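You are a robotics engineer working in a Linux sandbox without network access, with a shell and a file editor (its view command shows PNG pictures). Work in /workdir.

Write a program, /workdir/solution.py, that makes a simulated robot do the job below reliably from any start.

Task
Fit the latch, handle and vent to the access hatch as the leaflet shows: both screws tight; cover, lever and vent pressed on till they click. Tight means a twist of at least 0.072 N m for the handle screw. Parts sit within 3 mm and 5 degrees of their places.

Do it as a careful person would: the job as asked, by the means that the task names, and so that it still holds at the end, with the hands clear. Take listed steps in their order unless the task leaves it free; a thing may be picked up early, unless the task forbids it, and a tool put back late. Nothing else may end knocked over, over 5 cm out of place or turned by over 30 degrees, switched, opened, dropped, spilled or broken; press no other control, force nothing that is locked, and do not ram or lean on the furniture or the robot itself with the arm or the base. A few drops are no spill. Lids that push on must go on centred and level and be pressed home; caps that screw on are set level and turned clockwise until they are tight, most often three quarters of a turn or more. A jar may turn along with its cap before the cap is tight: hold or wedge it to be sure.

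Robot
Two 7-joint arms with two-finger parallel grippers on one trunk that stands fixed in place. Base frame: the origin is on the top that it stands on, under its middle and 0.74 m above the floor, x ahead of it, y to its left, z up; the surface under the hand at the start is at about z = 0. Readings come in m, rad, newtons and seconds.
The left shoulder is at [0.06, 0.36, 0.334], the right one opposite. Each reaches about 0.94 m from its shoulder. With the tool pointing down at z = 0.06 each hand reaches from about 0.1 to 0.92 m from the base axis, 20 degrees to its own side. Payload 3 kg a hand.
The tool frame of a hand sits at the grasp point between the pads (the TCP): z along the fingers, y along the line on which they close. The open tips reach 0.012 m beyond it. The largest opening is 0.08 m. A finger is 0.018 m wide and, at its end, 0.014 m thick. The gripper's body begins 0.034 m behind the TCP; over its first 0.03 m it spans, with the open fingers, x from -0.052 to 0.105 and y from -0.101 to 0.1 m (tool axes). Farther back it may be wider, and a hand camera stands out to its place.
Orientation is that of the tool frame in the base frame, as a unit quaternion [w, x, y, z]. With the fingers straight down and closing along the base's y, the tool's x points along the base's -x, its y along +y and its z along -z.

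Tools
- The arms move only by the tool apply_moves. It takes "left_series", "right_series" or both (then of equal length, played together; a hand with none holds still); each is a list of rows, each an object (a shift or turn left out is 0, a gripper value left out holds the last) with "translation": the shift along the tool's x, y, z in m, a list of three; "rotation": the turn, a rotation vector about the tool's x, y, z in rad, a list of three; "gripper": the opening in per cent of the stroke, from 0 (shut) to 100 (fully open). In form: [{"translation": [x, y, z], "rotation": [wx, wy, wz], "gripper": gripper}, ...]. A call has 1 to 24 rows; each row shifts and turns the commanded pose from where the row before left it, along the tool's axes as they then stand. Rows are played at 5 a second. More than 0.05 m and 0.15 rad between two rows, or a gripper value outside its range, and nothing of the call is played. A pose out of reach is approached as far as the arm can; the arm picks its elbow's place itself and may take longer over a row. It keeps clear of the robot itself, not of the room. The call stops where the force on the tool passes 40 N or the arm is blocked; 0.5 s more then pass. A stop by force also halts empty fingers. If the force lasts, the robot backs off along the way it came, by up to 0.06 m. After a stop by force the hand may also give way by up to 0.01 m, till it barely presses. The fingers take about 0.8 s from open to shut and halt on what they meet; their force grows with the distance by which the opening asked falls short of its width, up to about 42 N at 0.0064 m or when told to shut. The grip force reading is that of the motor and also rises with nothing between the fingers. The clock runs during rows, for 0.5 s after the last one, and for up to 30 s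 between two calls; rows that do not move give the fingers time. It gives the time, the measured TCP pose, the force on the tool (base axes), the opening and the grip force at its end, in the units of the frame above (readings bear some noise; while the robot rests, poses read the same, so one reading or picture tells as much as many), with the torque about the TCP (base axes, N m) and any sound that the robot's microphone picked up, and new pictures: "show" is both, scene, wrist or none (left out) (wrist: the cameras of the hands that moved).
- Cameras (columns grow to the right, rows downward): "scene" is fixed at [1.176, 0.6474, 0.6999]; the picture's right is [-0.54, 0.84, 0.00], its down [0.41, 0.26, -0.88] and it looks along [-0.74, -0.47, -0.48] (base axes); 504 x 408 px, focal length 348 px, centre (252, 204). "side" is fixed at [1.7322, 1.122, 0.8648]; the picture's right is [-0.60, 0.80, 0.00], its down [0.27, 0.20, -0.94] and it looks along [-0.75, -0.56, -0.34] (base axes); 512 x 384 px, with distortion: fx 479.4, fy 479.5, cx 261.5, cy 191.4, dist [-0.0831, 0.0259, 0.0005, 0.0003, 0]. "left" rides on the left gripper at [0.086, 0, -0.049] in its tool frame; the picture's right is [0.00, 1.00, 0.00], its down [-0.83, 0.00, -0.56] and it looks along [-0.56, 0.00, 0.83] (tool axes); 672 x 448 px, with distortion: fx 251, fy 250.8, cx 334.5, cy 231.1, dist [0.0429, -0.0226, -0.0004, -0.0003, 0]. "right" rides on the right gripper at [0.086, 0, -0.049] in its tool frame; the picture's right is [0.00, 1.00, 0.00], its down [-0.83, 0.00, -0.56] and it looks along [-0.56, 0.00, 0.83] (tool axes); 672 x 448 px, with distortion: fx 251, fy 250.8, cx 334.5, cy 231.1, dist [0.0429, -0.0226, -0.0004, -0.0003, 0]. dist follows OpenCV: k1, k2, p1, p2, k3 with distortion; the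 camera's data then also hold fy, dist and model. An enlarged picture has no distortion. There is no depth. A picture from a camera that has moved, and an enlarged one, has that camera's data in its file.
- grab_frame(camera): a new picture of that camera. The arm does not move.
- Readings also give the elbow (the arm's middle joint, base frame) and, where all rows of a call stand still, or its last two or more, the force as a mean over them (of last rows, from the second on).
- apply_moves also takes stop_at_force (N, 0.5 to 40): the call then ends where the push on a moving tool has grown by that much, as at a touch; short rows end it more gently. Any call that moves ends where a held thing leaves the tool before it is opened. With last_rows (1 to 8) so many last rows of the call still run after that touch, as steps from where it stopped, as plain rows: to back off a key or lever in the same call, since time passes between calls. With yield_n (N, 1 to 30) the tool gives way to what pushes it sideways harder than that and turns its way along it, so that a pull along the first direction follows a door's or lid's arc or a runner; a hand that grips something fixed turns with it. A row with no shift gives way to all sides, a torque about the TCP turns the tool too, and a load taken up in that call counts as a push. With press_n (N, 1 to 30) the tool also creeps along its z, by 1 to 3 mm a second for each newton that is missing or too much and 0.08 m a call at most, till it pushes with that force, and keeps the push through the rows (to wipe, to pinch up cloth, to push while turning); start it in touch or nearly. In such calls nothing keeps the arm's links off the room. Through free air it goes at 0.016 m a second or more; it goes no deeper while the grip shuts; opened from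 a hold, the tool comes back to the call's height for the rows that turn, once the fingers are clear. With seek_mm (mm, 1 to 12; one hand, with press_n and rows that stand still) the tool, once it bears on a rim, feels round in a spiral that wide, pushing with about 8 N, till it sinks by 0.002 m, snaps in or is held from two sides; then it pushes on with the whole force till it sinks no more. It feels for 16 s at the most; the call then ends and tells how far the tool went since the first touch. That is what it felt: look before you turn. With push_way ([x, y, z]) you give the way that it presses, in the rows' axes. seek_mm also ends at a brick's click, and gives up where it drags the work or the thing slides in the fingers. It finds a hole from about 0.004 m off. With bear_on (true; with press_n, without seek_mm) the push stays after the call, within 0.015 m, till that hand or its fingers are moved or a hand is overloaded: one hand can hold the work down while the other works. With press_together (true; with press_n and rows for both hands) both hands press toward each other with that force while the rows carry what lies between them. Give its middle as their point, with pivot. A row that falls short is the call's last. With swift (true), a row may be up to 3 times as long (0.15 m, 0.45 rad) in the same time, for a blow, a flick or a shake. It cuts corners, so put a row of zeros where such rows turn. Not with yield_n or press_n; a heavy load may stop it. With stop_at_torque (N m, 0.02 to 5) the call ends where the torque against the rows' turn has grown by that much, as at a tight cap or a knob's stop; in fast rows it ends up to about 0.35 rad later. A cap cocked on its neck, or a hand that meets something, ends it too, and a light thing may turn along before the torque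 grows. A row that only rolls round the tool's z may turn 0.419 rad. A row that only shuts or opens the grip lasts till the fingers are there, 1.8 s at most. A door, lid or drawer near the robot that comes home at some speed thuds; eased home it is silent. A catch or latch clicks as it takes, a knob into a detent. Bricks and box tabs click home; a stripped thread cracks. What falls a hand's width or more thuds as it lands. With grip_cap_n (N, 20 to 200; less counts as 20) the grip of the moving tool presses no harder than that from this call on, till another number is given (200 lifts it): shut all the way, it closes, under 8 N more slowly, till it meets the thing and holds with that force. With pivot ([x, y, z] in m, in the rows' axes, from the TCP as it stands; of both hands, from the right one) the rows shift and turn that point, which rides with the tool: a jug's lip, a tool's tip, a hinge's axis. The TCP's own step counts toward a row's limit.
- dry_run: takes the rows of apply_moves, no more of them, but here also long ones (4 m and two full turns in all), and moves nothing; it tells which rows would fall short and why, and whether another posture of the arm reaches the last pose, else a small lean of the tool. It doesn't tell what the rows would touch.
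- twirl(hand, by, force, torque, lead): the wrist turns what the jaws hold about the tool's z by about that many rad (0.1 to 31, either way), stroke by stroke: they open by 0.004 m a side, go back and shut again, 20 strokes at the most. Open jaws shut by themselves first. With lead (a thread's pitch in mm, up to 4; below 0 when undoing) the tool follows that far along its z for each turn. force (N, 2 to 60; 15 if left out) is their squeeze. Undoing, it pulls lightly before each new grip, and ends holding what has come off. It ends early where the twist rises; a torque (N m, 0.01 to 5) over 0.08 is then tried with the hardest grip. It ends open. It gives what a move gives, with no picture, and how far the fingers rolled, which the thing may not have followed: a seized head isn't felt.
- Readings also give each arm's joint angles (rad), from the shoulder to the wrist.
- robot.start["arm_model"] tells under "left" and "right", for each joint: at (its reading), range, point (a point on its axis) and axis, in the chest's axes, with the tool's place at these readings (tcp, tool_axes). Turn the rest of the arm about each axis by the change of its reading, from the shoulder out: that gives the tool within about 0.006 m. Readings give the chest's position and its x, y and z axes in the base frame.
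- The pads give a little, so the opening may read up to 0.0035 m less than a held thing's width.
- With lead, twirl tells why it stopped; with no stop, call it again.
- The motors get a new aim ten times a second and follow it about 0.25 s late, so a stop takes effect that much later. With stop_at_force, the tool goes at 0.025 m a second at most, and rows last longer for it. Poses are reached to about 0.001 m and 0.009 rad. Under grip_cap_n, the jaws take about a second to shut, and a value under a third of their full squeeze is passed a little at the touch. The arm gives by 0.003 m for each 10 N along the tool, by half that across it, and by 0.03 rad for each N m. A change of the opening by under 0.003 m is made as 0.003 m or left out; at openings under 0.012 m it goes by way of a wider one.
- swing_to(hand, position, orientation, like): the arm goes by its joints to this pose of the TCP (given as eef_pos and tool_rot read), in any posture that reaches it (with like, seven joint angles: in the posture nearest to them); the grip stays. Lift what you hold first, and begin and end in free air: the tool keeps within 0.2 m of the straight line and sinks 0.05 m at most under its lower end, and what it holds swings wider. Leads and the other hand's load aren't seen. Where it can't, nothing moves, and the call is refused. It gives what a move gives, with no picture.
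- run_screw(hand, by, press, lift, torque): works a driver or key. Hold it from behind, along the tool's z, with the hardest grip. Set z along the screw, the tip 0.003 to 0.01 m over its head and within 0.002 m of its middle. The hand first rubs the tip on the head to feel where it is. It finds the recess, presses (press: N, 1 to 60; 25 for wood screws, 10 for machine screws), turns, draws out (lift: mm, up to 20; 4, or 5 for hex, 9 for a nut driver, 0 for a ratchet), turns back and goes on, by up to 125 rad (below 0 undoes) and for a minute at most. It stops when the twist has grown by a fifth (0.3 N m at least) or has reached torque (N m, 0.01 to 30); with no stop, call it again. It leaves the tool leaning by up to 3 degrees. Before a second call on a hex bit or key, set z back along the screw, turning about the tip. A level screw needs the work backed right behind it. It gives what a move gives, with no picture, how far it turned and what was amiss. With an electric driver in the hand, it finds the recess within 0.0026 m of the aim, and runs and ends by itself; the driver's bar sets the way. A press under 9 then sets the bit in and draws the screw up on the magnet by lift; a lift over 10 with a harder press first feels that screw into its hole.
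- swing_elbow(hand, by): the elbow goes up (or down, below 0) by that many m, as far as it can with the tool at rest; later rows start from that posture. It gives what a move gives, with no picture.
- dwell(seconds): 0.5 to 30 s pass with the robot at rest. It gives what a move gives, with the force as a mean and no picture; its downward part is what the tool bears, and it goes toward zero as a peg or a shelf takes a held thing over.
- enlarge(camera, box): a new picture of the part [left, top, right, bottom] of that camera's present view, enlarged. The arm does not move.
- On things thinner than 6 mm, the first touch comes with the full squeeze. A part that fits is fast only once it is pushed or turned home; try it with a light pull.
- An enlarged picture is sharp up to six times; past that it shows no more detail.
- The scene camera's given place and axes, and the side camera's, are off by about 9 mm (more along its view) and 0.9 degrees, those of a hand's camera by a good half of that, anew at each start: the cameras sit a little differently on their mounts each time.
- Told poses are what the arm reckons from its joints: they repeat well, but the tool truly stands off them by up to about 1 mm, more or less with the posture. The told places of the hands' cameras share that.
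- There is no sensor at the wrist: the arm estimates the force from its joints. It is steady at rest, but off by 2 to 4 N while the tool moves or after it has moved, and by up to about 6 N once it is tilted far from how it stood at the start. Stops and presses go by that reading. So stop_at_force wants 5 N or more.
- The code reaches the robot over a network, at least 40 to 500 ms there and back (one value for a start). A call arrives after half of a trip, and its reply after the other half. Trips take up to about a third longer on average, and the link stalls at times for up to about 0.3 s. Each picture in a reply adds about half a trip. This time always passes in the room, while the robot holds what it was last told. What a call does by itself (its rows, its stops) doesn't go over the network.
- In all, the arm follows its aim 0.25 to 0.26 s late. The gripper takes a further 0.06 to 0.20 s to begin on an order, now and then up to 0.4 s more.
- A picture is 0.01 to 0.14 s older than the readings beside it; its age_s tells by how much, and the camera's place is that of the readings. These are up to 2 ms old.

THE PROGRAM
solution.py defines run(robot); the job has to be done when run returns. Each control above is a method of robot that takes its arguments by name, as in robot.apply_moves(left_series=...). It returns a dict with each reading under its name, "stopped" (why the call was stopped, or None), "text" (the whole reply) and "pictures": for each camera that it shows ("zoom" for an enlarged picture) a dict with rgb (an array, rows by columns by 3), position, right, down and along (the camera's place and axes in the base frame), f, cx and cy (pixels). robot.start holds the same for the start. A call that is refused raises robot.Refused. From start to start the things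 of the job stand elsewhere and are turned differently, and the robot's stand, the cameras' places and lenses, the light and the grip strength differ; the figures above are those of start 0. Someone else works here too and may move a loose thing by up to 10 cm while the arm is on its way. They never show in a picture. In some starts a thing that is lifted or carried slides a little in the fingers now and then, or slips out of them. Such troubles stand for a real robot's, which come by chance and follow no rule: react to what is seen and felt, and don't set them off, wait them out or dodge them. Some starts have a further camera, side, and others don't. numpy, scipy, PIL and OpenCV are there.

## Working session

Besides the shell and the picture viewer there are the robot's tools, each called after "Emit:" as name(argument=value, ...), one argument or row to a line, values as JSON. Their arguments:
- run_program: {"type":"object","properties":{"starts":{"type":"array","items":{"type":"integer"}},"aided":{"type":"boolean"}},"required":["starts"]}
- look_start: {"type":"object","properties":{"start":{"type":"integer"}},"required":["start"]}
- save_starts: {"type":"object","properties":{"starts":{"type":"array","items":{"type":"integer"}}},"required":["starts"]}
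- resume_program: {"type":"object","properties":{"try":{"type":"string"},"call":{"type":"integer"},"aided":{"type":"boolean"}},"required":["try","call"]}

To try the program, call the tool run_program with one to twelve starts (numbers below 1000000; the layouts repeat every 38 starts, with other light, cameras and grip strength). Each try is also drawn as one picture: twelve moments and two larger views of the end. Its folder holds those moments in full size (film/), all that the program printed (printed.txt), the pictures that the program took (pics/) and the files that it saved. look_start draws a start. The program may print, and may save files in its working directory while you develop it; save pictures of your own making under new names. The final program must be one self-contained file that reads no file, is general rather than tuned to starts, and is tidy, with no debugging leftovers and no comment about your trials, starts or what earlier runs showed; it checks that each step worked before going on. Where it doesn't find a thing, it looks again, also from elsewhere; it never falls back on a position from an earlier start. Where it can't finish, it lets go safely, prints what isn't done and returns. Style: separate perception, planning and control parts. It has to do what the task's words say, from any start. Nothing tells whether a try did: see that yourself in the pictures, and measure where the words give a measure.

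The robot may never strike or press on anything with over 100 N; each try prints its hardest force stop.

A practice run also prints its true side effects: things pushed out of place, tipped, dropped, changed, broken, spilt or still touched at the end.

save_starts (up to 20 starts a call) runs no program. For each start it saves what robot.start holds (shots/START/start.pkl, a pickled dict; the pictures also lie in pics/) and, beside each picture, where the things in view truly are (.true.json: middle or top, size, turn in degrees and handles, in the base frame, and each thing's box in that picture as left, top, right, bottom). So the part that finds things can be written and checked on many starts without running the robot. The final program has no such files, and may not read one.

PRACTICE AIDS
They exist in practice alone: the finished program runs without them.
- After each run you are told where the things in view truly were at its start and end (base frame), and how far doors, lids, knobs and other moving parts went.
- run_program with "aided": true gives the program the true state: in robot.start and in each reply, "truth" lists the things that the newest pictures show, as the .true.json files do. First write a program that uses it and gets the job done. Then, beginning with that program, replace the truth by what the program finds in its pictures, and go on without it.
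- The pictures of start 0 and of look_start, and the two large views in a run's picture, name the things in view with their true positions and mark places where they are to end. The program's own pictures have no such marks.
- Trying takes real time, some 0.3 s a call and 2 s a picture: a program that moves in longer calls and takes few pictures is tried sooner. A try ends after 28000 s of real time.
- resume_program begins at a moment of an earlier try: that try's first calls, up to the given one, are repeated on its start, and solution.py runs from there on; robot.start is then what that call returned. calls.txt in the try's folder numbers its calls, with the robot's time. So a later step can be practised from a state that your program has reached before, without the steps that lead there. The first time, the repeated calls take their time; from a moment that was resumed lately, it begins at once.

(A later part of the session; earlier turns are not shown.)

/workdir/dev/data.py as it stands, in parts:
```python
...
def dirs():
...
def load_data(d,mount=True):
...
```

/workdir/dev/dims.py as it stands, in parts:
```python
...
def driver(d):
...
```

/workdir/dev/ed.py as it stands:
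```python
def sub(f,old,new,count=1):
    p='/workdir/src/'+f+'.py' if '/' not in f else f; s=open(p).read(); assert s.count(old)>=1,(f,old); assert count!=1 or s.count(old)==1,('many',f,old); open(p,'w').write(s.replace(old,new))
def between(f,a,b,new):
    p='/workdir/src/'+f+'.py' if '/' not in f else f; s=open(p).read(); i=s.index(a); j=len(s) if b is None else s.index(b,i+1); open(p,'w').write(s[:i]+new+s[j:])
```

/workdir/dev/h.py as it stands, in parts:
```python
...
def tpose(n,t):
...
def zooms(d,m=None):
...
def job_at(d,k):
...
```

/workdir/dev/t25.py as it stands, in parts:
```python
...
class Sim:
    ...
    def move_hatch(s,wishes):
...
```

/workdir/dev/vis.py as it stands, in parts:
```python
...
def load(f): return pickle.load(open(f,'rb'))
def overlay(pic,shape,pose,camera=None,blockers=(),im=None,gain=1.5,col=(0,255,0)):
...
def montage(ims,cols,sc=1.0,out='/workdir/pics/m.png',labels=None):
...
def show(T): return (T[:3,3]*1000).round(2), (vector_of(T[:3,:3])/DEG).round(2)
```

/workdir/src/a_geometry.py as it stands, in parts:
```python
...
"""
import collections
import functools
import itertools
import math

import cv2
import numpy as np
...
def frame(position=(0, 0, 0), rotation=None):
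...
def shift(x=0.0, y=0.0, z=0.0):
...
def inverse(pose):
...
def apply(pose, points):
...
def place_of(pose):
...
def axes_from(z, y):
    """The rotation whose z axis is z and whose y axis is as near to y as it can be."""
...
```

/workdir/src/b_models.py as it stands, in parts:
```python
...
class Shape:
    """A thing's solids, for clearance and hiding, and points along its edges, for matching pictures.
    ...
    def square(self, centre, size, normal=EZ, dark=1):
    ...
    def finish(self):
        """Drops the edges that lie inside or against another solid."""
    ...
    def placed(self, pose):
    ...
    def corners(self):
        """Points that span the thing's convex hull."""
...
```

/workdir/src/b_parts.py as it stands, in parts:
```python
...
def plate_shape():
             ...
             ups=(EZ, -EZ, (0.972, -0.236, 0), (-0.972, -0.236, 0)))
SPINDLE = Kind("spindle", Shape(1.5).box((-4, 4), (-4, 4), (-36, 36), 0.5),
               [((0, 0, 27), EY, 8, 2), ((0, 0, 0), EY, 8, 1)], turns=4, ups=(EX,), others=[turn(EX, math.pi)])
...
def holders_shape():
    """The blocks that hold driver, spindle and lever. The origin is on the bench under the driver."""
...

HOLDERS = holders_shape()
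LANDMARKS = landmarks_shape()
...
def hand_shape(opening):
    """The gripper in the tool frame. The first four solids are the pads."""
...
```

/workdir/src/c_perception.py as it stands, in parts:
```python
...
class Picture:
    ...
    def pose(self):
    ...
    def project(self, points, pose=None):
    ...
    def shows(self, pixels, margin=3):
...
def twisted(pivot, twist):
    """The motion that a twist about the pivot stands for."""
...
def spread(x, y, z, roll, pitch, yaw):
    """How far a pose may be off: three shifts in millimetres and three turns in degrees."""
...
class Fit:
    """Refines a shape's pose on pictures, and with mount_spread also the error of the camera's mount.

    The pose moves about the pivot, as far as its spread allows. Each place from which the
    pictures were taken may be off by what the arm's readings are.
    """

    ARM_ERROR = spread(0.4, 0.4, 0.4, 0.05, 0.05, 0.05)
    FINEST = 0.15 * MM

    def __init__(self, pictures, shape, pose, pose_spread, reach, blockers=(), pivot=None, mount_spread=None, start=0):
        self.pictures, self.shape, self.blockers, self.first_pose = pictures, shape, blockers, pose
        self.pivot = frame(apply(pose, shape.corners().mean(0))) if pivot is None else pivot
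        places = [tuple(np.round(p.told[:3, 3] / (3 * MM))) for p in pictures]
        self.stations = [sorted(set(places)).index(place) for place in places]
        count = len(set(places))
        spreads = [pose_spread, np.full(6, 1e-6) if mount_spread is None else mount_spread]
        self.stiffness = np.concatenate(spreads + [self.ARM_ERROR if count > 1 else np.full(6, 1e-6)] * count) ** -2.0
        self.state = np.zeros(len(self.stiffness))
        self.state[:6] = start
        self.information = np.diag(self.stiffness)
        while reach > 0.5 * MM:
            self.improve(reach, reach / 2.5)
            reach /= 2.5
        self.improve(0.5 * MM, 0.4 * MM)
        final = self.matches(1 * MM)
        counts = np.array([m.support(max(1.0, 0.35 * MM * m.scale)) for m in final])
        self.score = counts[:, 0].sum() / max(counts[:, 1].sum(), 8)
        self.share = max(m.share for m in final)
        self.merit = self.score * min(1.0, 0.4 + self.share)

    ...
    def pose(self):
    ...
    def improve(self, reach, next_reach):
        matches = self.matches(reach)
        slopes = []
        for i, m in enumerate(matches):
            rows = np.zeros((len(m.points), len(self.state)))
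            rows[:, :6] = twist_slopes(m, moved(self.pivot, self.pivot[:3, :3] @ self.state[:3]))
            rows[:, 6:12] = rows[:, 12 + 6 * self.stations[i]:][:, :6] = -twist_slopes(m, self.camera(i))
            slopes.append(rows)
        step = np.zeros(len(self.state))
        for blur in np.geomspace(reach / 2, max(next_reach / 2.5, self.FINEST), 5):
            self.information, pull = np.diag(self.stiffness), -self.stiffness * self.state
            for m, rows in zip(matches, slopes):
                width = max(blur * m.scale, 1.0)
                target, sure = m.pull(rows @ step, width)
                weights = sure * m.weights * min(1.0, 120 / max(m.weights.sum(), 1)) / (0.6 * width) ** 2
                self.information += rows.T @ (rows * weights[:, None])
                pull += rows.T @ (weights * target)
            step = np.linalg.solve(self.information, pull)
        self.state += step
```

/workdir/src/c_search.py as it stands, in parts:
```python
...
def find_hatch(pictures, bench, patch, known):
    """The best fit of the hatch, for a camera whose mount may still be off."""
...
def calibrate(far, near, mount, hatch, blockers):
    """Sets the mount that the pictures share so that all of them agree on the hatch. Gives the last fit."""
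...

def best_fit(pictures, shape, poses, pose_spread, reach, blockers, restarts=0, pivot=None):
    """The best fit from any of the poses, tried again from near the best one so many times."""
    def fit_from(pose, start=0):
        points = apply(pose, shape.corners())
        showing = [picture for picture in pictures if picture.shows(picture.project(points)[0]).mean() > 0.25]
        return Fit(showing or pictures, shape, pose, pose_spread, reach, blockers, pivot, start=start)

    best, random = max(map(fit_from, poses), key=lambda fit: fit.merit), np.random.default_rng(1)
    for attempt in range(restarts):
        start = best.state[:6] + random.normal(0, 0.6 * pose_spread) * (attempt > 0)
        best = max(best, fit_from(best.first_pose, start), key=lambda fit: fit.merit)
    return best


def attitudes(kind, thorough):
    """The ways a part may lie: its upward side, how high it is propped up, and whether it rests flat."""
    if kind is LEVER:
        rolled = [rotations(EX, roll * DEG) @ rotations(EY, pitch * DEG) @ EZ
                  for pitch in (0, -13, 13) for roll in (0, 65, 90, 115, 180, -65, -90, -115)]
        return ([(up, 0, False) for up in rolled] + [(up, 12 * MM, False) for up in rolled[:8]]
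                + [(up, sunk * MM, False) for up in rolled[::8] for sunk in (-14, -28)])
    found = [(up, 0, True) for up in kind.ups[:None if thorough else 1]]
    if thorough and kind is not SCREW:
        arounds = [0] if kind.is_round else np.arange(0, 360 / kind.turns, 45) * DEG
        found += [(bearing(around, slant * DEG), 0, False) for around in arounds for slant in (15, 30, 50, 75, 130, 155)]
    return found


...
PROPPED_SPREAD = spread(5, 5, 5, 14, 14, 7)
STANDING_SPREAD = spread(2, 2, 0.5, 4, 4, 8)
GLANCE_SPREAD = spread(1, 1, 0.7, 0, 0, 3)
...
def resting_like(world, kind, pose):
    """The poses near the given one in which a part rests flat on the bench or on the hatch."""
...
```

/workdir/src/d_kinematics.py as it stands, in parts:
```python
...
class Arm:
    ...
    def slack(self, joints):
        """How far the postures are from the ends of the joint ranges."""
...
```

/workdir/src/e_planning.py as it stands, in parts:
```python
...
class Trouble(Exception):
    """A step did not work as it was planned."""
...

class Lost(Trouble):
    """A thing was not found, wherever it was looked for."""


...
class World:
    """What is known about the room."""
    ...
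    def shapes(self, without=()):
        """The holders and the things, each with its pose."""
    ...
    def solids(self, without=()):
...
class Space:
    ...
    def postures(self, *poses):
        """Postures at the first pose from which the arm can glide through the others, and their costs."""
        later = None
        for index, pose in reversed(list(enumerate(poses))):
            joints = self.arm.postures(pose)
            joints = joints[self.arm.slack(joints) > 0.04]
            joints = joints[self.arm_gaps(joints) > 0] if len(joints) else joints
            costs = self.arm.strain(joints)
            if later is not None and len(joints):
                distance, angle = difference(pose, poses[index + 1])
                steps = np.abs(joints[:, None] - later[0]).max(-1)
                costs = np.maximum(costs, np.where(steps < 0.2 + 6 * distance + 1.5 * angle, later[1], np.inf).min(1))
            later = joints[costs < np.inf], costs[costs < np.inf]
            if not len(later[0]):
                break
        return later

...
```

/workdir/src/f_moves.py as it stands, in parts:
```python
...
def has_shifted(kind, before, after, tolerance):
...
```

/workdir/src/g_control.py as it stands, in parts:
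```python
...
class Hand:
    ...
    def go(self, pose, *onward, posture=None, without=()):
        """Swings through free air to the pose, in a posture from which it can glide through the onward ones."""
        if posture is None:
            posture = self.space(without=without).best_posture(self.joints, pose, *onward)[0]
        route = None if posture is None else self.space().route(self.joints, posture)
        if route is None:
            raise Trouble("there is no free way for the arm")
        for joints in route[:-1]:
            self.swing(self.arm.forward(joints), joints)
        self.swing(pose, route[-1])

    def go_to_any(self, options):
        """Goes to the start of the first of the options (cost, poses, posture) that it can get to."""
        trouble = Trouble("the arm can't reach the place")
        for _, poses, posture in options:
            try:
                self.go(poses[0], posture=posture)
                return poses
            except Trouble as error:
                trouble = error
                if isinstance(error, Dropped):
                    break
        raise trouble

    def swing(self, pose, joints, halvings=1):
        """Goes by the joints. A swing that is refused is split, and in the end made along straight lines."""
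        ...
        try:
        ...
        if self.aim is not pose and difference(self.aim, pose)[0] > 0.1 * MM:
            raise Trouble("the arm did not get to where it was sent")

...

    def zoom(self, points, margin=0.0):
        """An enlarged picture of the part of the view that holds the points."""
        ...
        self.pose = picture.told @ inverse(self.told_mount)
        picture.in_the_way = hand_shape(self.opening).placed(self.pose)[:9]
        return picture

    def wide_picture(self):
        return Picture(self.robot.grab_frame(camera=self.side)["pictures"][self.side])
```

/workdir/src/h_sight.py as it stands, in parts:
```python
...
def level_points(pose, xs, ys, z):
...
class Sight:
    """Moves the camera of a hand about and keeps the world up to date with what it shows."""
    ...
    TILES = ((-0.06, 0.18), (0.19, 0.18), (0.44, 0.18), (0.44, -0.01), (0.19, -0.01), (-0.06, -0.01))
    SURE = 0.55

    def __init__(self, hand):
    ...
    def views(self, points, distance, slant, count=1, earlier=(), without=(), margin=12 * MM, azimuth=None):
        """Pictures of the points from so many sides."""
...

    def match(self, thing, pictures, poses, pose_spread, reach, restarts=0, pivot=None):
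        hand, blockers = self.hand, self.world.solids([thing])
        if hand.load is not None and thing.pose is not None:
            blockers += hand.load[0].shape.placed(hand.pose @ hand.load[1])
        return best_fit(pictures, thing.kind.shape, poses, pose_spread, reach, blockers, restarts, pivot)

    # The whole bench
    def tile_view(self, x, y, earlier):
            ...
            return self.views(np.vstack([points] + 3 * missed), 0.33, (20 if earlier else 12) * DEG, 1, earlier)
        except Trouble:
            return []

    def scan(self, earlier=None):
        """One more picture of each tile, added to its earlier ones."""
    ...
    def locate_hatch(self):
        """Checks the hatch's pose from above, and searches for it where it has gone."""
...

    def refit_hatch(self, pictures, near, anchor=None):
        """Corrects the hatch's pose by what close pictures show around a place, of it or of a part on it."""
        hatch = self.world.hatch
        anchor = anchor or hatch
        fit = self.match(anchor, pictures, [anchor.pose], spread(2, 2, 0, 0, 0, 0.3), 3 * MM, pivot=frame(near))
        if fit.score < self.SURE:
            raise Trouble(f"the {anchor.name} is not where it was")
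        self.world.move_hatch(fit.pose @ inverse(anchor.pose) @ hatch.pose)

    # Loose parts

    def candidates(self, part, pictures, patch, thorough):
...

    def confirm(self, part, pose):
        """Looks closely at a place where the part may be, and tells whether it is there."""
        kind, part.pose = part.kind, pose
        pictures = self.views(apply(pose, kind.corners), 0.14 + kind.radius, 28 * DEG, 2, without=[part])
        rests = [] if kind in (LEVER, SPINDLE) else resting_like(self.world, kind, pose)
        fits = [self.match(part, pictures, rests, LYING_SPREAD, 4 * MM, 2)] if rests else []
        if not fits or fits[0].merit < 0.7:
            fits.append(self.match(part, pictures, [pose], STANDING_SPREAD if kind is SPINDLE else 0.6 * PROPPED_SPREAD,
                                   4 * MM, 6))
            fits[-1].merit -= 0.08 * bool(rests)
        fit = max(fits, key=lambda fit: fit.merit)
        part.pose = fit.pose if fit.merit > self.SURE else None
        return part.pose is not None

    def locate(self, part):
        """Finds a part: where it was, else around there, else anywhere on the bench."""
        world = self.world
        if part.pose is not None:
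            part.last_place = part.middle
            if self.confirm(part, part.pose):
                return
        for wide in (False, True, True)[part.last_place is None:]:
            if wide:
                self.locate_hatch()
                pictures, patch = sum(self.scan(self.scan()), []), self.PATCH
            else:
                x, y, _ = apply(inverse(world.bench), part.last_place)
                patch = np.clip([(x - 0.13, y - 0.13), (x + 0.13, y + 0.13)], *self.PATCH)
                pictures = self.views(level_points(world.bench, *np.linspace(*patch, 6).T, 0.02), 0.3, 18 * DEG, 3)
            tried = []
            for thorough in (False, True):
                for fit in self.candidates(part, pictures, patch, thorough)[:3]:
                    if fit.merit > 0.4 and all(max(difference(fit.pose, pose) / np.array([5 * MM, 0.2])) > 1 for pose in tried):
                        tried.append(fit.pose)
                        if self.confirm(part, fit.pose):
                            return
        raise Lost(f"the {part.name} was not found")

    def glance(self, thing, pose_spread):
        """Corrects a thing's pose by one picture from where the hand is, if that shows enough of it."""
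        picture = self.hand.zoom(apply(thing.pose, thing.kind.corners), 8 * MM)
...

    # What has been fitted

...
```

```bash
cd /workdir/dev; cat > t32.py <<'E'
from h import *
d='/workdir/runs/026_start9'; job=job_at(d,2); w=job.world; Z=zooms(d,job.hand.mount)
sp=w.parts[1]; home=w.bench@SPINDLE_IN_HOLDER
ps=[p for p in Z if p.shows(p.project(apply(home,[(0,0,.02)]))[0])[0] and p.focal>600][:3]
print([p.name for p in ps]); bl=w.solids([sp]); ims=[]
for p in ps:
    tool=p.told@inverse(job.hand.told_mount); p.in_the_way=hand_shape(.08).placed(tool)[:9]
R=np.random.default_rng(0); out=[]
for k in range(16):
    st=R.normal(0,.6*STANDING_SPREAD)*(k>0); st[5]=R.uniform(-45,45)*DEG*(k>0)
    f=Fit(ps[:2],SPINDLE.shape,home,spread(2,2,.5,4,4,45),4*MM,bl,start=st); out.append(f); print('%.2f'%f.score,show(inverse(home)@f.pose))
f=max(out,key=lambda f:f.score)
montage([overlay(p,SPINDLE.shape,f.pose,None,bl,gain=1.3) for p in ps],3,.7)
E
OMP_NUM_THREADS=1 python3 t32.py; grep -h -o '"name": "square spindle"[^}]*' ../shots/*/pics/000_scene.true.json | grep -o 'yaw.*tilt[^,]*' | sort | uniq -c | head -40; python3 lg.py 026_start9 83 92 left | cut -c1-260
```

```text
['016', '028', '032']
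0.71 (array([ 0.38, -0.83, -0.41]), array([-2.27, -1.06, -1.06]))
0.42 (array([ 0.96,  1.04, -0.59]), array([ -0.08,   0.77, -31.84]))
0.70 (array([ 0.29, -0.52, -0.42]), array([-1.74, -0.76, -0.91]))
0.33 (array([ 1.63,  1.52, -0.55]), array([ 3.6 , -0.11, 28.62]))
0.70 (array([ 0.39, -1.02, -0.4 ]), array([-2.62, -0.99, -0.83]))
0.72 (array([ 0.44, -1.29, -0.4 ]), array([-3.07, -1.14, -0.95]))
0.40 (array([ 1.35,  1.58, -0.12]), array([ -0.26,   1.04, -61.1 ]))
0.42 (array([ 1.3 ,  0.79, -0.65]), array([  0.  ,   1.65, -58.65]))
0.69 (array([ 0.36, -0.09, -0.42]), array([-1.05, -0.6 , -1.07]))
0.70 (array([ 0.41, -1.06, -0.41]), array([-2.63, -1.07, -1.3 ]))
0.42 (array([ 0.53,  1.53, -0.27]), array([ 2.64,  1.62, 75.57]))
0.70 (array([ 0.38, -0.97, -0.41]), array([-2.49, -0.92, -0.97]))
0.68 (array([ 0.16, -0.37, -0.3 ]), array([-1.37, -0.61, -2.91]))
0.44 (array([ 1.07,  0.35, -0.2 ]), array([ 0.59,  1.63, 60.35]))
0.69 (array([ 0.41, -1.24, -0.4 ]), array([-3.  , -1.09, -0.83]))
0.45 (array([-0.62,  1.75, -0.01]), array([  1.52,   1.41, -31.41]))
      3 yaw": 135.0, "tilt": 0
     29 yaw": 180.0, "tilt": 0
83 swing 0  t167.4 [262.3, 195.5, 149.9] q  F [1.4, -0.8, 0.9] gap 79.8 
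84 swing 0  t169.3 [262.0, 211.5, 108.2] q  F [1.0, -0.3, 0.7] gap 79.8 
86 apply 1  t171.2 [261.9, 211.5, 108.2] q  F [1.0, -0.3, 0.6] gap 16.5 
87 apply 11 {'stop_at_force': 8} t174.1 [260.2, 212.4, 66.9] q  F [0.5, -0.6, 2.0] gap 16.5 
88 apply 1 {'grip_cap_n': 200} t175.2 [259.9, 212.3, 67.0] q  F [-0.3, -0.8, 2.2] gap 8.1 
89 apply 10  t177.0 [260.1, 212.7, 110.0] q  F [1.3, -0.7, -0.3] gap 0.0 stopped in row 6 (left hand): the held thing left the tool; the commanded pose is now the measured one
90 apply 1  t178.7 [260.0, 212.7, 109.8] q  F [1.1, -1.0, -0.3] gap 79.8 
91 swing 0  t183.1 [320.4, 176.6, 272.7] q  F [-0.5, -0.7, -0.1] gap 79.8 
92 swing 0  t186.0 [413.3, 124.0, 311.1] q  F [-0.3, 0.8, 1.0] gap 79.8 
```

View /workdir/pics/m.png

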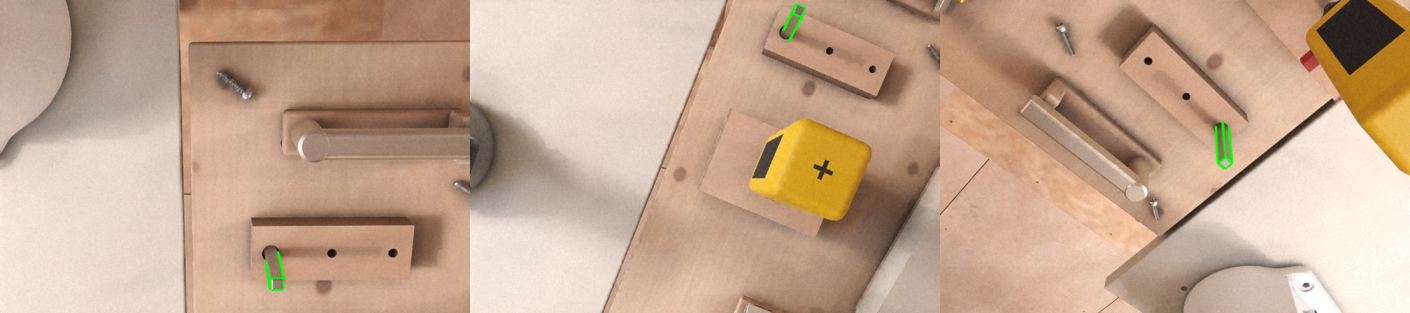

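```bash
cd /workdir/runs/026_start9/my; python3 /workdir/dev/mm.py 3 .7 010_* 011_*; grep -n "SURVEY" ../printed.txt; grep -i spindle ../printed.txt | tail -3 | cut -c1-300
```

```text
2:  #46 t77 SURVEY left mount [-3.1 3.3 1.1][-0.2 -0.2 0.2] missing []
  #225 t452 MAKEWAY spindle False
Trouble while trying to fit the spindle: the hand can't get at the spindle.
GAVE UP fit the spindle
```

View /workdir/pics/m.png

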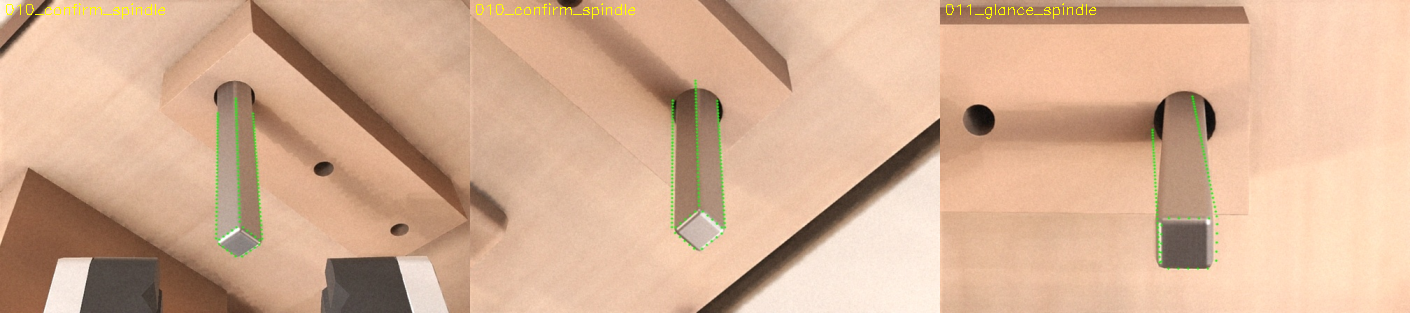

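```bash
cd /workdir/dev; cat > t32.py <<'E'
from h import *
d='/workdir/runs/026_start9'; job=job_at(d,2); w=job.world; Z=zooms(d,job.hand.mount)
sp=w.parts[1]; home=w.bench@SPINDLE_IN_HOLDER
ps=[p for p in Z if p.shows(p.project(apply(home,[(0,0,.02)]))[0])[0] and np.linalg.norm(place_of(p.pose)-place_of(home))<.25][:3]
print([(p.name,round(p.focal)) for p in ps]); bl=w.solids([sp]); ims=[]
for p in ps:
    tool=p.told@inverse(job.hand.told_mount); p.in_the_way=hand_shape(.08).placed(tool)[:9]
for P in (ps[:1],ps[1:2],ps[2:],ps[:2],ps):
  print(len(P))
  for sp_,piv in((spread(2,2,.5,4,4,8),None),(spread(1.5,1.5,.5,2,2,8),home@shift(z=-.028)),(spread(2,2,.5,.3,.3,8),None)):
    f=best_fit(P,SPINDLE.shape,[home],sp_,4*MM,bl,6,piv); D=inverse(home)@f.pose; print('  %.2f'%f.score,show(D),'top',(apply(D,(0,0,.036))*1000).round(1),'foot',(apply(D,(0,0,-.02))*1000).round(1))
  f=best_fit(P,HOLDERS,[w.bench],spread(2,2,0,0,0,.3),3*MM,w.solids()[-20:],2,frame(place_of(home))); print('  holder %.2f'%f.score,show(inverse(home)@f.pose@SPINDLE_IN_HOLDER))
montage([overlay(p,SPINDLE.shape,home,None,bl,gain=1.3,im=overlay(p,HOLDERS,w.bench,None,[],gain=1.3,col=(255,0,0))) for p in ps],3,.7)
E
OMP_NUM_THREADS=1 python3 t32.py
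```

```text
[('095', 894), ('099', 1510), ('106', 1238)]
1
  0.82 (array([ 3.75, -2.91, -3.29]), array([-1.8 , -1.89, -3.2 ])) top [ 2.6 -1.7 32.7] foot [  4.4  -3.6 -23.3]
  0.82 (array([ 3.43, -2.62, -3.38]), array([-1.22, -1.24, -3.22])) top [ 2.7 -1.8 32.6] foot [  3.8  -3.1 -23.4]
  0.82 (array([ 3.14, -2.35, -3.75]), array([-0.33, -0.24, -3.16])) top [ 3.  -2.1 32.2] foot [  3.2  -2.5 -23.7]
  holder 0.64 (array([-0.15,  0.43, -0.  ]), array([-0.  ,  0.  ,  0.15]))
1
  0.80 (array([-3.56,  3.97, -2.93]), array([3.83, 3.81, 3.05])) top [-1.1  1.6 32.9] foot [ -4.9   5.3 -22.8]
  0.81 (array([-2.75,  3.23, -3.37]), array([2.37, 2.39, 3.  ])) top [-1.2  1.8 32.6] foot [ -3.6   4.  -23.3]
  0.80 (array([-1.65,  2.19, -3.9 ]), array([0.35, 0.35, 2.88])) top [-1.4  2.  32.1] foot [ -1.8   2.3 -23.9]
  holder 0.74 (array([ 0.37,  0.15, -0.  ]), array([-0.  , -0.  , -0.05]))
1
  0.93 (array([-0.32, -0.57, -1.45]), array([-1.96,  0.14,  0.41])) top [-0.2  0.7 34.5] foot [ -0.4  -1.2 -21.4]
  0.93 (array([-0.32, -0.41, -1.46]), array([-1.7 ,  0.13,  0.42])) top [-0.2  0.7 34.5] foot [ -0.4  -1.  -21.4]
  0.92 (array([-0.31,  0.25, -1.21]), array([-0.4 ,  0.12,  0.44])) top [-0.2  0.5 34.8] foot [ -0.4   0.1 -21.2]
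  holder 0.80 (array([-0.33, -0.21, -0.  ]), array([-0.  ,  0.  , -0.01]))
2
  0.74 (array([ 3.1 , -2.09, -1.41]), array([-2.91, -3.17, -0.71])) top [ 1.1 -0.3 34.5] foot [  4.2  -3.1 -21.4]
  0.74 (array([ 2.7 , -1.72, -1.52]), array([-2.38, -2.65, -0.74])) top [ 1.  -0.2 34.4] foot [  3.6  -2.6 -21.5]
  0.75 (array([ 1.49, -0.59, -2.08]), array([-0.44, -0.59, -0.49])) top [ 1.1 -0.3 33.9] foot [  1.7  -0.7 -22.1]
  holder 0.73 (array([-0.08,  1.14, -0.  ]), array([-0. ,  0. ,  0.1]))
3
  0.79 (array([ 0.48,  0.26, -2.45]), array([-0.17, -0.06, -0.19])) top [ 0.4  0.4 33.5] foot [  0.5   0.2 -22.5]
  0.79 (array([ 0.47,  0.25, -2.44]), array([-0.17, -0.06, -0.16])) top [ 0.4  0.4 33.6] foot [  0.5   0.2 -22.4]
  0.79 (array([ 0.47,  0.28, -2.46]), array([-0.16, -0.05, -0.19])) top [ 0.4  0.4 33.5] foot [  0.5   0.2 -22.5]
  holder 0.75 (array([-0.17,  0.81, -0.  ]), array([-0.  ,  0.  ,  0.07]))
```

View /workdir/pics/m.png

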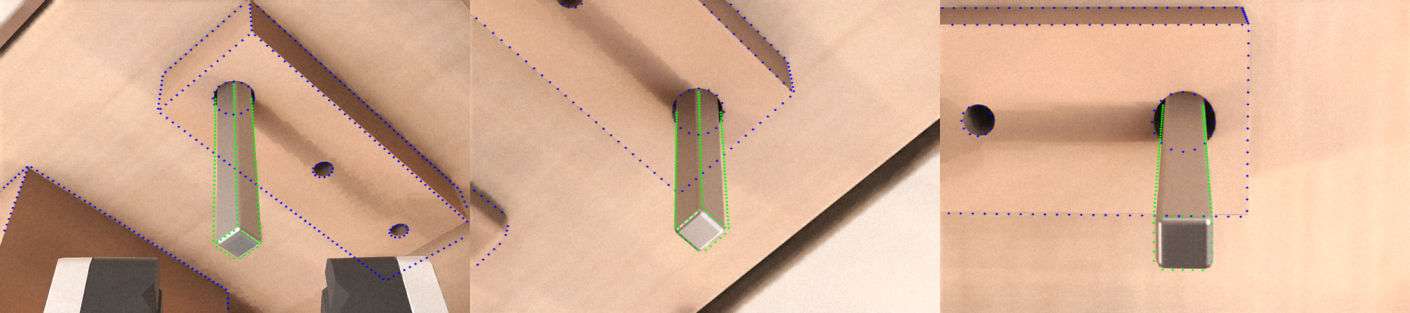

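```bash
cd /workdir/dev; python3 - <<'E'
from ed import *
sub('c_perception','weights = sure * m.weights * min(1.0, 120 / max(m.weights.sum(), 1)) / (0.6 * width) ** 2','weights = sure * m.weights * min(1.0, self.INDEPENDENT / max(m.weights.sum(), 1)) / (0.6 * width) ** 2')
sub('c_perception','    FINEST = 0.15 * MM\n','    FINEST = 0.15 * MM\n    # The edge points of one picture err together, so they count as no more than so many.\n    INDEPENDENT = 16\n')
sub('c_perception','        self.share = max(m.share for m in final)\n','        self.evidence = counts[:, 0].sum() - 0.5 * counts[:, 1].sum()\n        self.share = max(m.share for m in final)\n')
E
cat > t32.py <<'E'
from h import *
d='/workdir/runs/026_start9'; job=job_at(d,2); w=job.world; Z=zooms(d,job.hand.mount)
sp=w.parts[1]; home=w.bench@SPINDLE_IN_HOLDER
ps=[p for p in Z if p.name in('095','099','106')]; bl=w.solids([sp])
for N in (120,16):
 Fit.INDEPENDENT=N
 for h_,r in((4,.5),(4,.9),(3.9,.5),(3.9,.8),(3.85,.6)):
  S=Shape(1.5).box((-h_,h_),(-h_,h_),(-36,36),r).finish(); o=[]
  for P in (ps[:1],ps[1:2],ps[2:],ps[:2]):
    f=best_fit(P,S,[home],spread(2,2,.5,4,4,8),4*MM,bl,2); D=inverse(home)@f.pose; o.append('%.2f %s'%(f.score,(apply(D,(0,0,.036))*1000-(0,0,36)).round(1)))
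  print(N,h_,r,*o,show(D)[1])
E
OMP_NUM_THREADS=1 python3 t32.py; cat data.py | head -50; ls t1[0-9].py t2[0-9].py | xargs head -qn3 | grep "^#"
```

```text
120 4 0.5 0.82 [ 2.6 -1.7 -3.3] 0.80 [-1.1  1.6 -3.1] 0.93 [-0.2  0.7 -1.5] 0.74 [ 1.1 -0.3 -1.5] [-2.91 -3.17 -0.71]
120 4 0.9 0.83 [ 1.  -0.2 -1.3] 0.86 [-0.4  1.  -1.6] 0.94 [-0.2  0.3 -0.5] 0.81 [ 0.4  0.4 -1.4] [-0.23 -0.06  0.44]
120 3.9 0.5 0.83 [ 1.2 -0.5 -1.7] 0.86 [-0.5  1.1 -1.9] 0.93 [-0.3 -0.   0. ] 0.81 [ 0.5  0.3 -1.6] [-0.24 -0.07  0.19]
120 3.9 0.8 0.84 [ 0.   0.7 -0.2] 0.87 [ 0.1  0.5 -0.5] 0.92 [-0.3  0.   0.2] 0.82 [ 0.3  0.5 -0.5] [-0.21 -0.01  0.7 ]
120 3.85 0.6 0.84 [ 0.1  0.6 -0.3] 0.87 [ 0.1  0.5 -0.6] 0.89 [-0.3 -0.2  0.5] 0.82 [ 0.3  0.5 -0.6] [-0.21 -0.01  0.54]
16 4 0.5 0.76 [ 0.8 -0.1 -1.2] 0.75 [-0.2  0.7 -0.9] 0.92 [-0.2  0.3 -0.8] 0.70 [ 0.5  0.4 -0.7] [-3.05 -3.36 -0.86]
16 4 0.9 0.82 [ 0.3  0.4 -0.5] 0.85 [ 0.1  0.6 -0.5] 0.94 [-0.2  0.2 -0.3] 0.79 [ 0.3  0.4 -0.6] [-0.24 -0.09  1.27]
16 3.9 0.5 0.82 [ 0.3  0.4 -0.7] 0.84 [ 0.1  0.6 -0.6] 0.94 [-0.3 -0.   0. ] 0.79 [ 0.3  0.4 -0.7] [-0.2  -0.11  0.85]
16 3.9 0.8 0.84 [-0.1  0.8 -0.1] 0.87 [ 0.3  0.4 -0.1] 0.93 [-0.3 -0.1  0.2] 0.82 [ 0.2  0.5 -0.3] [-0.17 -0.01  1.49]
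16 3.85 0.6 0.84 [-0.1  0.8 -0.1] 0.87 [ 0.3  0.4 -0.2] 0.92 [-0.3 -0.1  0.3] 0.81 [ 0.2  0.5 -0.3] [-0.15  0.03  1.24]
from lay import *
def dirs():
    out={}
    for f in sorted(glob.glob('/workdir/runs/*/data.pkl')):
        d=os.path.dirname(f); out[int(d.split('start')[1])%38]=d
    return out
KEYS='hatch driver latch spindle cassette plate screw0 screw1 cover lever vent'.split()
def load_data(d,mount=True):
    D=load(d+'/data.pkl'); z=sorted(glob.glob(d+'/pics/*_zoom.json')); D['m']=m=D['mount'].copy() if mount else np.eye(4)
    rd=lambda f:dict(json.load(open(f)),rgb=cv2.imread(f[:-4]+'png')[...,::-1])
    P=D['P']=collections.defaultdict(list)
    for (tag,n,side,tool,op),f in zip([p for p in D['pics'] if p[0]!='wide'],z):
        p=Picture(rd(f),m); p.tool=tool; p.in_the_way=hand_shape(op).placed(tool)[:9]; P[tag].append(p)
    for side in('left','right'):
        f=sorted(glob.glob(d+f'/pics/*_{side}.json'))[-1]; P['wide'].append(Picture(rd(f)))
    D['by']={t['name']:t for t in D['truth']}
    return D
def cal_data(s):
    d=dirs()[s]; D=load_data(d,False); c=load(d+'/cal.pkl'); D['m'][:]=c['mount']; D['dir']=d
    w=D['w']=World(); w.bench=c['bench']; w.things=[Thing('hatch',HATCH,c['hatch']),Thing('driver',DRIVER,w.bench@DRIVER_IN_HOLDER)]
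    return D
def set_hand(h,P):
    q=h.space().best_posture(h.joints,P)[0]; x,y,z,ww=Rotation.from_matrix(P[:3,:3]).as_quat(); k=h.side
    h.read({k+'_tool_rot':[ww,x,y,z],k+'_eef_pos':P[:3,3],k+'_joint angles':q,k+'_finger_gap':.08,k+'_wrist_force':[0,0,0]})
def full_world(s,side=None):
    d=dirs()[s]; c=load(d+'/cal.pkl'); F=load(d+'/found.pkl')
    class R: start=load(f'/workdir/shots/{s}/start.pkl')
    w=World(); H={k:Hand(R,k,w) for k in('left','right')}; w.bench=c['bench']
    T=dict(zip(KEYS,w.things)); T['hatch'].pose=c['hatch']; T['driver'].pose=w.bench@DRIVER_IN_HOLDER; T['spindle'].pose=w.bench@SPINDLE_IN_HOLDER
    for n,p in F.items(): T[n].pose=p
    main=side or('left' if abs(yaw_of(w.bench))<.3 else 'right'); o=H['right' if main=='left' else 'left']
    set_hand(o,plan_rest(o)); return w,H[main],T
# kinematic rehearsal of the whole job
```

```bash
cd /workdir/dev; sed -i 's/Shape(1.5).box((-4, 4), (-4, 4), (-36, 36), 0.5)/Shape(1.5).box((-3.9, 3.9), (-3.9, 3.9), (-36, 36), 0.8)/' ../src/b_parts.py; grep -l "calibrate\|search_part" t*.py; cat > t33.py <<'E'
from data import *
for s in [int(a) for a in sys.argv[1:]]:
    d=dirs()[s]; c=load(d+'/cal.pkl'); o=[]
    for N in (120,16):
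        Fit.INDEPENDENT=N
        D=load_data(d,False); P=D['P']; far=[p for k in P if k.startswith(('tile','scan','far')) for p in P[k]]; 
        if s==int(sys.argv[1]) and N==120: print({k:len(v) for k,v in P.items()})
        break
    break
E
python3 t33.py 0; grep -n "calibrate" t*.py | head
```

```text
t19.py
{'tile': 12, 'recess': 3, 'lever': 4, 'wide': 2}
```

```bash
cd /workdir/dev; cat t19.py | head -30; cat > t33.py <<'E'
from data import *
for s in [int(a) for a in sys.argv[1:]]:
    d=dirs()[s]; c=load(d+'/cal.pkl'); o=[]
    for N in (16,):
        Fit.INDEPENDENT=N
        D=load_data(d,False); P=D['P']; w=World(); w.bench=c['bench']; w.driver.pose=w.bench@DRIVER_IN_HOLDER
        h=find_hatch(P['tile'][:6],w.bench,Sight.PATCH,w.shapes()).pose
        f=calibrate(P['tile'],P['recess'],D['m'],h,[]); t=tpose('hatch',D['by']['access hatch'])
        a,b=show(inverse(c['mount'])@D['m']); o.append('%.2f dm %s %s h %s old %s'%(f.score,a.round(1),b.round(2),show(inverse(t)@f.pose)[0][:2].round(1),show(inverse(t)@c['hatch'])[0][:2].round(1)))
    print(s,*o,flush=True)
E
export OMP_NUM_THREADS=1; (python3 t33.py $(seq 0 2 37) > o1 & python3 t33.py $(seq 1 2 23) > o2; wait); cat o1 o2
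```

```text
from data import *
PATCH=np.array([[-.2,-.11],[.59,.31]])
for s in [int(a) for a in sys.argv[1:]] or range(38):
    D=cal_data(s); w=D['w']; P=D['P']; t0=time.time(); out=[]; w.things.append(Thing('spindle',SPINDLE,w.bench@SPINDLE_IN_HOLDER)); res={}
    for n,kind in(('vent',VENT),('cover',COVER),('plate',PLATE),('latch',LATCH),('cassette',CASSETTE),('lever',LEVER),('screw0',SCREW),('screw1',SCREW)):
        S=Solids(w.solids()); lv=[(0,lambda pl:True if kind is LEVER else S.distances(pl[::1,::1]+(0,0,.004)).min(-1)>.003)]
        fs=search_part(kind,P['tile'],w.bench,PATCH,w.shapes(),lv,False); f=fs[0]
        if kind is LEVER:
            f=best_fit(P['tile'],kind.shape,[f.pose],PROPPED_SPREAD,5*MM,w.solids(),4); e0=np.linalg.norm(apply(f.pose,kind.middle)-D['by'][NAMES[n]]['centre'])*1000
            g=best_fit(P['tile']+P['lever'][:2],kind.shape,[f.pose],PROPPED_SPREAD*.6,4*MM,w.solids(),6); out.append('lev %.2f e%.1f ->'%(f.merit,e0)); f=g
        tr=[t for t in D['truth'] if t['name']==NAMES.get(n,'handle screw')]; e=min(np.linalg.norm(apply(f.pose,kind.middle)-t['centre']) for t in tr)*1000
        if kind in(LEVER,SCREW) or e>2.5: out.append(f'{n[:3]} {f.merit:.2f}/{fs[1].merit if len(fs)>1 else 0:.2f} e{e:.1f}')
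        w.things.append(Thing(n,kind,f.pose)); res[n]=f.pose
    print(s,' '.join(out),'%.0f'%(time.time()-t0)); pickle.dump(res,open(D['dir']+'/found.pkl','wb'))
0 0.89 dm [-0.1  0.1 -0.1] [0.01 0.03 0.  ] h [-0.1  0.3] old [-0.2  0.2]
2 0.87 dm [-0.2  0.2 -0. ] [0.04 0.03 0.01] h [-0.5  0.1] old [-0.4 -0. ]
4 0.91 dm [-0.   0.  -0.1] [ 0.   -0.    0.01] h [ 0.5 -0.5] old [ 0.5 -0.4]
6 0.85 dm [ 0.3 -0.  -0.2] [-0.01 -0.07  0.01] h [-1.1 -1.1] old [-1.1 -1. ]
8 0.88 dm [ 0.1  0.2 -0.2] [ 0.03 -0.02  0.01] h [ 1.8 -1.1] old [ 1.8 -1. ]
10 0.88 dm [-0.1 -0.  -0.1] [-0.01  0.01  0.02] h [-0.3 -0.1] old [-0.2 -0. ]
12 0.87 dm [-0.1  0.  -0.1] [-0.    0.01  0.  ] h [0.5 0.2] old [0.4 0.2]
14 0.90 dm [-0.   0.1 -0.1] [ 0.03 -0.    0.02] h [0.  0.4] old [0.1 0.4]
16 0.89 dm [ 0.2  0.1 -0.2] [ 0.02 -0.05  0.02] h [-0.9 -0.5] old [-0.9 -0.5]
18 0.88 dm [ 0.1 -0.1 -0. ] [-0.02 -0.02 -0.  ] h [0.2 1.4] old [0.2 1.4]
20 0.87 dm [-0.  -0.1 -0.1] [-0.02  0.    0.02] h [-0.3  0.4] old [-0.2  0.5]
22 0.88 dm [ 0.1  0.1 -0.1] [ 0.01 -0.02  0.01] h [0.7 0.3] old [0.8 0.4]
24 0.90 dm [ 0.  -0.1  0.1] [-0.01 -0.01 -0.  ] h [-0.1  0.4] old [-0.1  0.3]
26 0.86 dm [-0.   0.3 -0.1] [ 0.07 -0.01  0.02] h [ 0.1 -1.1] old [ 0.3 -1.1]
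28 0.88 dm [-0.   0.1 -0.1] [0.02 0.01 0.01] h [0.2 0.6] old [0.2 0.6]
30 0.87 dm [ 0.   0.1 -0.1] [ 0.02 -0.   -0.  ] h [ 0.3 -0.8] old [ 0.3 -0.8]
32 0.91 dm [0.1 0.  0. ] [ 0.   -0.02  0.  ] h [-0.   0.6] old [-0.   0.5]
34 0.89 dm [ 0.2  0.2 -0.1] [ 0.03 -0.04  0.01] h [ 0.5 -1.2] old [ 0.6 -1.1]
36 0.87 dm [ 0.   0.2 -0.1] [ 0.05 -0.    0.03] h [-0.7 -0.4] old [-0.6 -0.4]
1 0.87 dm [ 0.1 -0.1 -0.2] [-0.04 -0.01 -0.03] h [1.2 0.6] old [1.1 0.6]
3 0.83 dm [-0.3 -0.1 -0.1] [-0.02  0.06  0.03] h [-0.4 -0.2] old [-0.4 -0.3]
5 0.91 dm [0.  0.1 0. ] [0.03 0.01 0.02] h [-0.  -0.2] old [-0.  -0.2]
7 0.89 dm [ 0.2 -0.  -0. ] [-0.01 -0.03 -0.  ] h [-0.3 -0.4] old [-0.4 -0.4]
9 0.87 dm [ 0.1 -0.  -0.1] [-0.01 -0.01 -0.01] h [0.1 0.1] old [0.  0.1]
11 0.91 dm [0.1 0.1 0. ] [ 0.02 -0.    0.02] h [0.2 0.2] old [0.2 0.2]
13 0.87 dm [ 0.   0.1 -0.2] [ 0.03 -0.02  0.01] h [ 0.5 -0.1] old [ 0.6 -0.1]
15 0.91 dm [-0.1  0.1  0. ] [0.01 0.02 0.04] h [-0.2  0.7] old [-0.2  0.7]
17 0.87 dm [ 0.   0.  -0.1] [-0. -0.  0.] h [0.1 0.4] old [0.1 0.4]
19 0.84 dm [-0.  -0.2 -0.1] [-0.04  0.02  0.01] h [1.2 0.4] old [1.2 0.4]
21 0.87 dm [-0.1  0.1 -0.1] [0.01 0.02 0.04] h [-0.5 -0.8] old [-0.4 -0.8]
23 0.87 dm [-0.3 -0.2 -0.1] [-0.04  0.05  0.03] h [-0.4 -0.5] old [-0.4 -0.5]
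```

```bash
cd /workdir/dev; python3 - <<'E'
from ed import *
sub('c_perception','''        self.score = counts[:, 0].sum() / max(counts[:, 1].sum(), 8)
        self.evidence = counts[:, 0].sum() - 0.5 * counts[:, 1].sum()
''','''        found, self.count = counts.sum(0)
        self.score, self.evidence = found / max(self.count, 8), found - 0.5 * self.count
''')
between('c_search','def best_fit(','def attitudes(','''def best_fit(pictures, shape, poses, pose_spread, reach, blockers, restarts=0, pivot=None, worth="merit"):
    """The best fit from any of the poses, tried again from near the best one so many times."""
    def fit_from(pose, reach, start=0):
        points = apply(pose, shape.corners())
        showing = [picture for picture in pictures if picture.shows(picture.project(points)[0]).mean() > 0.25]
        return Fit(showing or pictures, shape, pose, pose_spread, reach, blockers, pivot, start=start)

    worth, random = operator.attrgetter(worth), np.random.default_rng(1)
    best = max((fit_from(pose, reach) for pose in poses), key=worth)
    for attempt in range(restarts):
        start = best.state[:6] * (attempt != 1) + random.normal(0, 0.6 * pose_spread) * (attempt > 1)
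        best = max(best, fit_from(best.first_pose, reach / (1 + 1.5 * (attempt % 2)), start), key=worth)
    return best


''')
sub('a_geometry','import math\n','import math\nimport operator\n')
sub('e_planning','joints = joints[self.arm.slack(joints) > 0.04]','joints = joints[self.arm.slack(joints) > 0.1]')
sub('b_parts','''HOLDERS = holders_shape()''','''PLATE_IN_RECESS = plate_shape().square((0, 0, 2.5), (53.2, 53.2), dark=0).finish()
HOLDERS = holders_shape()''')
sub('c_search','STANDING_SPREAD = spread(2, 2, 0.5, 4, 4, 8)','STANDING_SPREAD = spread(2, 2, 0.5, 2, 2, 8)')
sub('h_sight','''    def match(self, thing, pictures, poses, pose_spread, reach, restarts=0, pivot=None):
        hand, blockers = self.hand, self.world.solids([thing])
        if hand.load is not None and thing.pose is not None:
            blockers += hand.load[0].shape.placed(hand.pose @ hand.load[1])
        return best_fit(pictures, thing.kind.shape, poses, pose_spread, reach, blockers, restarts, pivot)
''','''    def match(self, thing, pictures, poses, pose_spread, reach, restarts=0, pivot=None, worth="merit"):
        shape = PLATE_IN_RECESS if thing.kind is PLATE and thing.fitted else thing.kind.shape
        return best_fit(pictures, shape, poses, pose_spread, reach, self.world.solids([thing]), restarts, pivot, worth)
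''')
sub('g_control','''        picture.in_the_way = hand_shape(self.opening).placed(self.pose)[:9]
''','''        picture.in_the_way = hand_shape(self.opening).placed(self.pose)[:9]
        if self.load is not None and not is_of_load:
            picture.in_the_way += self.load[0].shape.placed(self.pose @ self.load[1])
''')
sub('g_control','def zoom(self, points, margin=0.0):','def zoom(self, points, margin=0.0, is_of_load=False):')
between('h_sight','    def refit_hatch(','    # Loose parts','''    def refit_hatch(self, pictures, near, anchor=None):
        """Corrects the hatch's pose by what close pictures show around a place, of it or of a part on it."""
        hatch = self.world.hatch
        anchor = anchor or hatch
        fit = self.match(anchor, pictures, [anchor.pose], spread(1.5, 1.5, 0, 0, 0, 0.3), 3 * MM, 6, frame(near))
        if fit.count > 20:
            if fit.score < 0.5:
                raise Trouble(f"the {anchor.name} is not where it was")
            self.world.move_hatch(fit.pose @ inverse(anchor.pose) @ hatch.pose)

''')
between('h_sight','    def confirm(','    # What has been fitted','''    def confirm(self, part, pose):
        """Looks closely at a place where the part may be, and gives the best fit there."""
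        kind, part.pose = part.kind, pose
        is_standing = kind is SPINDLE and abs(pose[2, 2]) > 0.9
        pictures = self.views(apply(pose, kind.corners), 0.14 + kind.radius, 28 * DEG, 2, without=[part])
        rests = [] if kind is LEVER or is_standing else resting_like(self.world, kind, pose)
        fits = [self.match(part, pictures, rests, LYING_SPREAD, 4 * MM, 3)] if rests else []
        if not fits or fits[0].merit < self.PLAIN:
            fits.append(self.match(part, pictures, [pose], STANDING_SPREAD if is_standing else 0.6 * PROPPED_SPREAD,
                                   4 * MM, 8))
            fits[-1].merit -= 0.08 * bool(rests)
        part.pose = None
        return max(fits, key=lambda fit: fit.merit)

    def search(self, part, pictures, patch):
        """Looks closely at the likeliest places that pictures of a patch show, and gives the fits there."""
        tried = []
        for thorough in (False, True):
            for fit in self.candidates(part, pictures, patch, thorough)[:3]:
                if fit.merit > 0.4 and all(has_shifted(part.kind, fit.pose, pose, 6 * MM) for pose in tried):
                    tried.append(fit.pose)
                    with contextlib.suppress(Unreachable):
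                        yield self.confirm(part, fit.pose)
                    part.pose = None

    def locate(self, part):
        """Finds a part: where it was, else around there, else anywhere on the bench."""
        world, best = self.world, None
        if part.pose is not None:
            part.last_place = part.middle if part.last_place is None else part.last_place
            best = self.confirm(part, part.pose)
            if best.merit > self.SURE:
                part.pose, part.last_place = best.pose, None
                return
        for wide in (False, True, True)[part.last_place is None:]:
            if wide:
                self.locate_hatch()
                pictures, patch = sum(self.scan(self.scan()), []), self.PATCH
            else:
                x, y, _ = apply(inverse(world.bench), part.last_place)
                patch = np.clip([(x - 0.13, y - 0.13), (x + 0.13, y + 0.13)], *self.PATCH)
                pictures = self.views(level_points(world.bench, *np.linspace(*patch, 6).T, 0.02), 0.3, 18 * DEG, 3)
            for fit in self.search(part, pictures, patch):
                best = fit if best is None or fit.merit > best.merit else best
                if best.merit > self.PLAIN:
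                    break
            if best is not None and best.merit > (self.SURE if wide else self.PLAIN):
                part.pose, part.last_place = best.pose, None
                return
        raise Lost(f"the {part.name} was not found")

    def glance(self, thing, pose_spread):
        """Corrects a thing's pose by one picture from where the hand is, if that shows enough of it."""
        picture = self.hand.zoom(apply(thing.pose, thing.kind.corners), 8 * MM)
        fit = self.match(thing, [picture], [thing.pose], pose_spread, 3 * MM, 2)
        if abs(fit.state[2]) > 1.5 * MM:
            fit = self.match(thing, [picture], [thing.pose], pose_spread * (3, 3, 1, 1, 1, 1), 3 * MM, 2)
        if fit.share > 0.3:
            if fit.score < 0.45:
                raise Trouble(f"the {thing.name} is not where it was")
            thing.pose = fit.pose

    # What the hand holds

    def measure_load(self, thing, guesses=()):
        """Measures how a thing sits between the fingers."""
        hand, (kind, held) = self.hand, self.hand.load
        picture = hand.zoom(apply(hand.pose @ held, kind.corners), 10 * MM, is_of_load=True)
        poses, pivot, worth = [hand.pose @ guess for guess in (held, *guesses)], hand.pose, "merit"
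        usual, wide = NUDGED_SPREAD if guesses else HELD_SPREAD[kind], SLID_SPREAD
        if kind is SCREW:
            head = apply(poses[0], SCREW.pinches[0][0])
            pivot = frame(head, axes_from(head - place_of(picture.pose), hand.pose[:3, 1]))
            poses += [twisted(pivot, [0, 0, 0, 0, pitch * DEG, 0]) @ poses[0] for pitch in (-16, -8, 8, 16)]
            wide, worth = 3 * HELD_SPREAD[kind], "evidence"
        fit = self.match(thing, [picture], poses, usual, 2.5 * MM, 2, pivot, worth)
        if fit.score < 0.7:
            slid = self.match(thing, [picture], poses, wide, 6 * MM, 14, pivot, worth)
            fit = slid if slid.score > fit.score + 0.1 else fit
        if fit.score < 0.4:
            raise Trouble(f"the {thing.name} does not sit in the fingers as it should")
        hand.load = kind, inverse(hand.pose) @ fit.pose

''')
sub('h_sight','    SURE = 0.55\n','    # The merit of a fit that is believed where a thing is expected, and of one that ends a search.\n    SURE, PLAIN = 0.55, 0.7\n')
sub('a_geometry','import collections\n','import collections\nimport contextlib\n')
sub('e_planning','''class Lost(Trouble):''','''class Unreachable(Trouble):
    """The arm has no way to where it is wanted."""


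class Lost(Trouble):''')
sub('g_control','raise Trouble("there is no free way for the arm")','raise Unreachable("there is no free way for the arm")')
between('g_control','    def go_to_any(','    def swing(','''    def go_to_any(self, options):
        """Goes to the start of the first of the options (cost, poses, posture) that it can get to."""
        for _, poses, posture in options:
            with contextlib.suppress(Unreachable):
                self.go(poses[0], posture=posture)
                return poses
        raise Unreachable("the arm can't reach the place")

''')
sub('g_control','raise Trouble("the arm did not get to where it was sent")','raise Unreachable("the arm did not get to where it was sent")')
sub('h_sight','''        except Trouble:
            return []''','''        except Unreachable:
            return []''')
E
grep -n "last_place\|Lost" ../src/*.py
```

```text
../src/e_planning.py:19:class Lost(Trouble):
../src/e_planning.py:30:        self.last_place = None
../src/h_sight.py:182:            part.last_place = part.middle if part.last_place is None else part.last_place
../src/h_sight.py:185:                part.pose, part.last_place = best.pose, None
../src/h_sight.py:187:        for wide in (False, True, True)[part.last_place is None:]:
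../src/h_sight.py:192:                x, y, _ = apply(inverse(world.bench), part.last_place)
../src/h_sight.py:200:                part.pose, part.last_place = best.pose, None
../src/h_sight.py:202:        raise Lost(f"the {part.name} was not found")
../src/i_handling.py:35:        thing.last_place, thing.pose, thing.was_held = thing.middle, None, True
../src/j_job.py:216:            handling.held.last_place = place_of(hand.pose)
```

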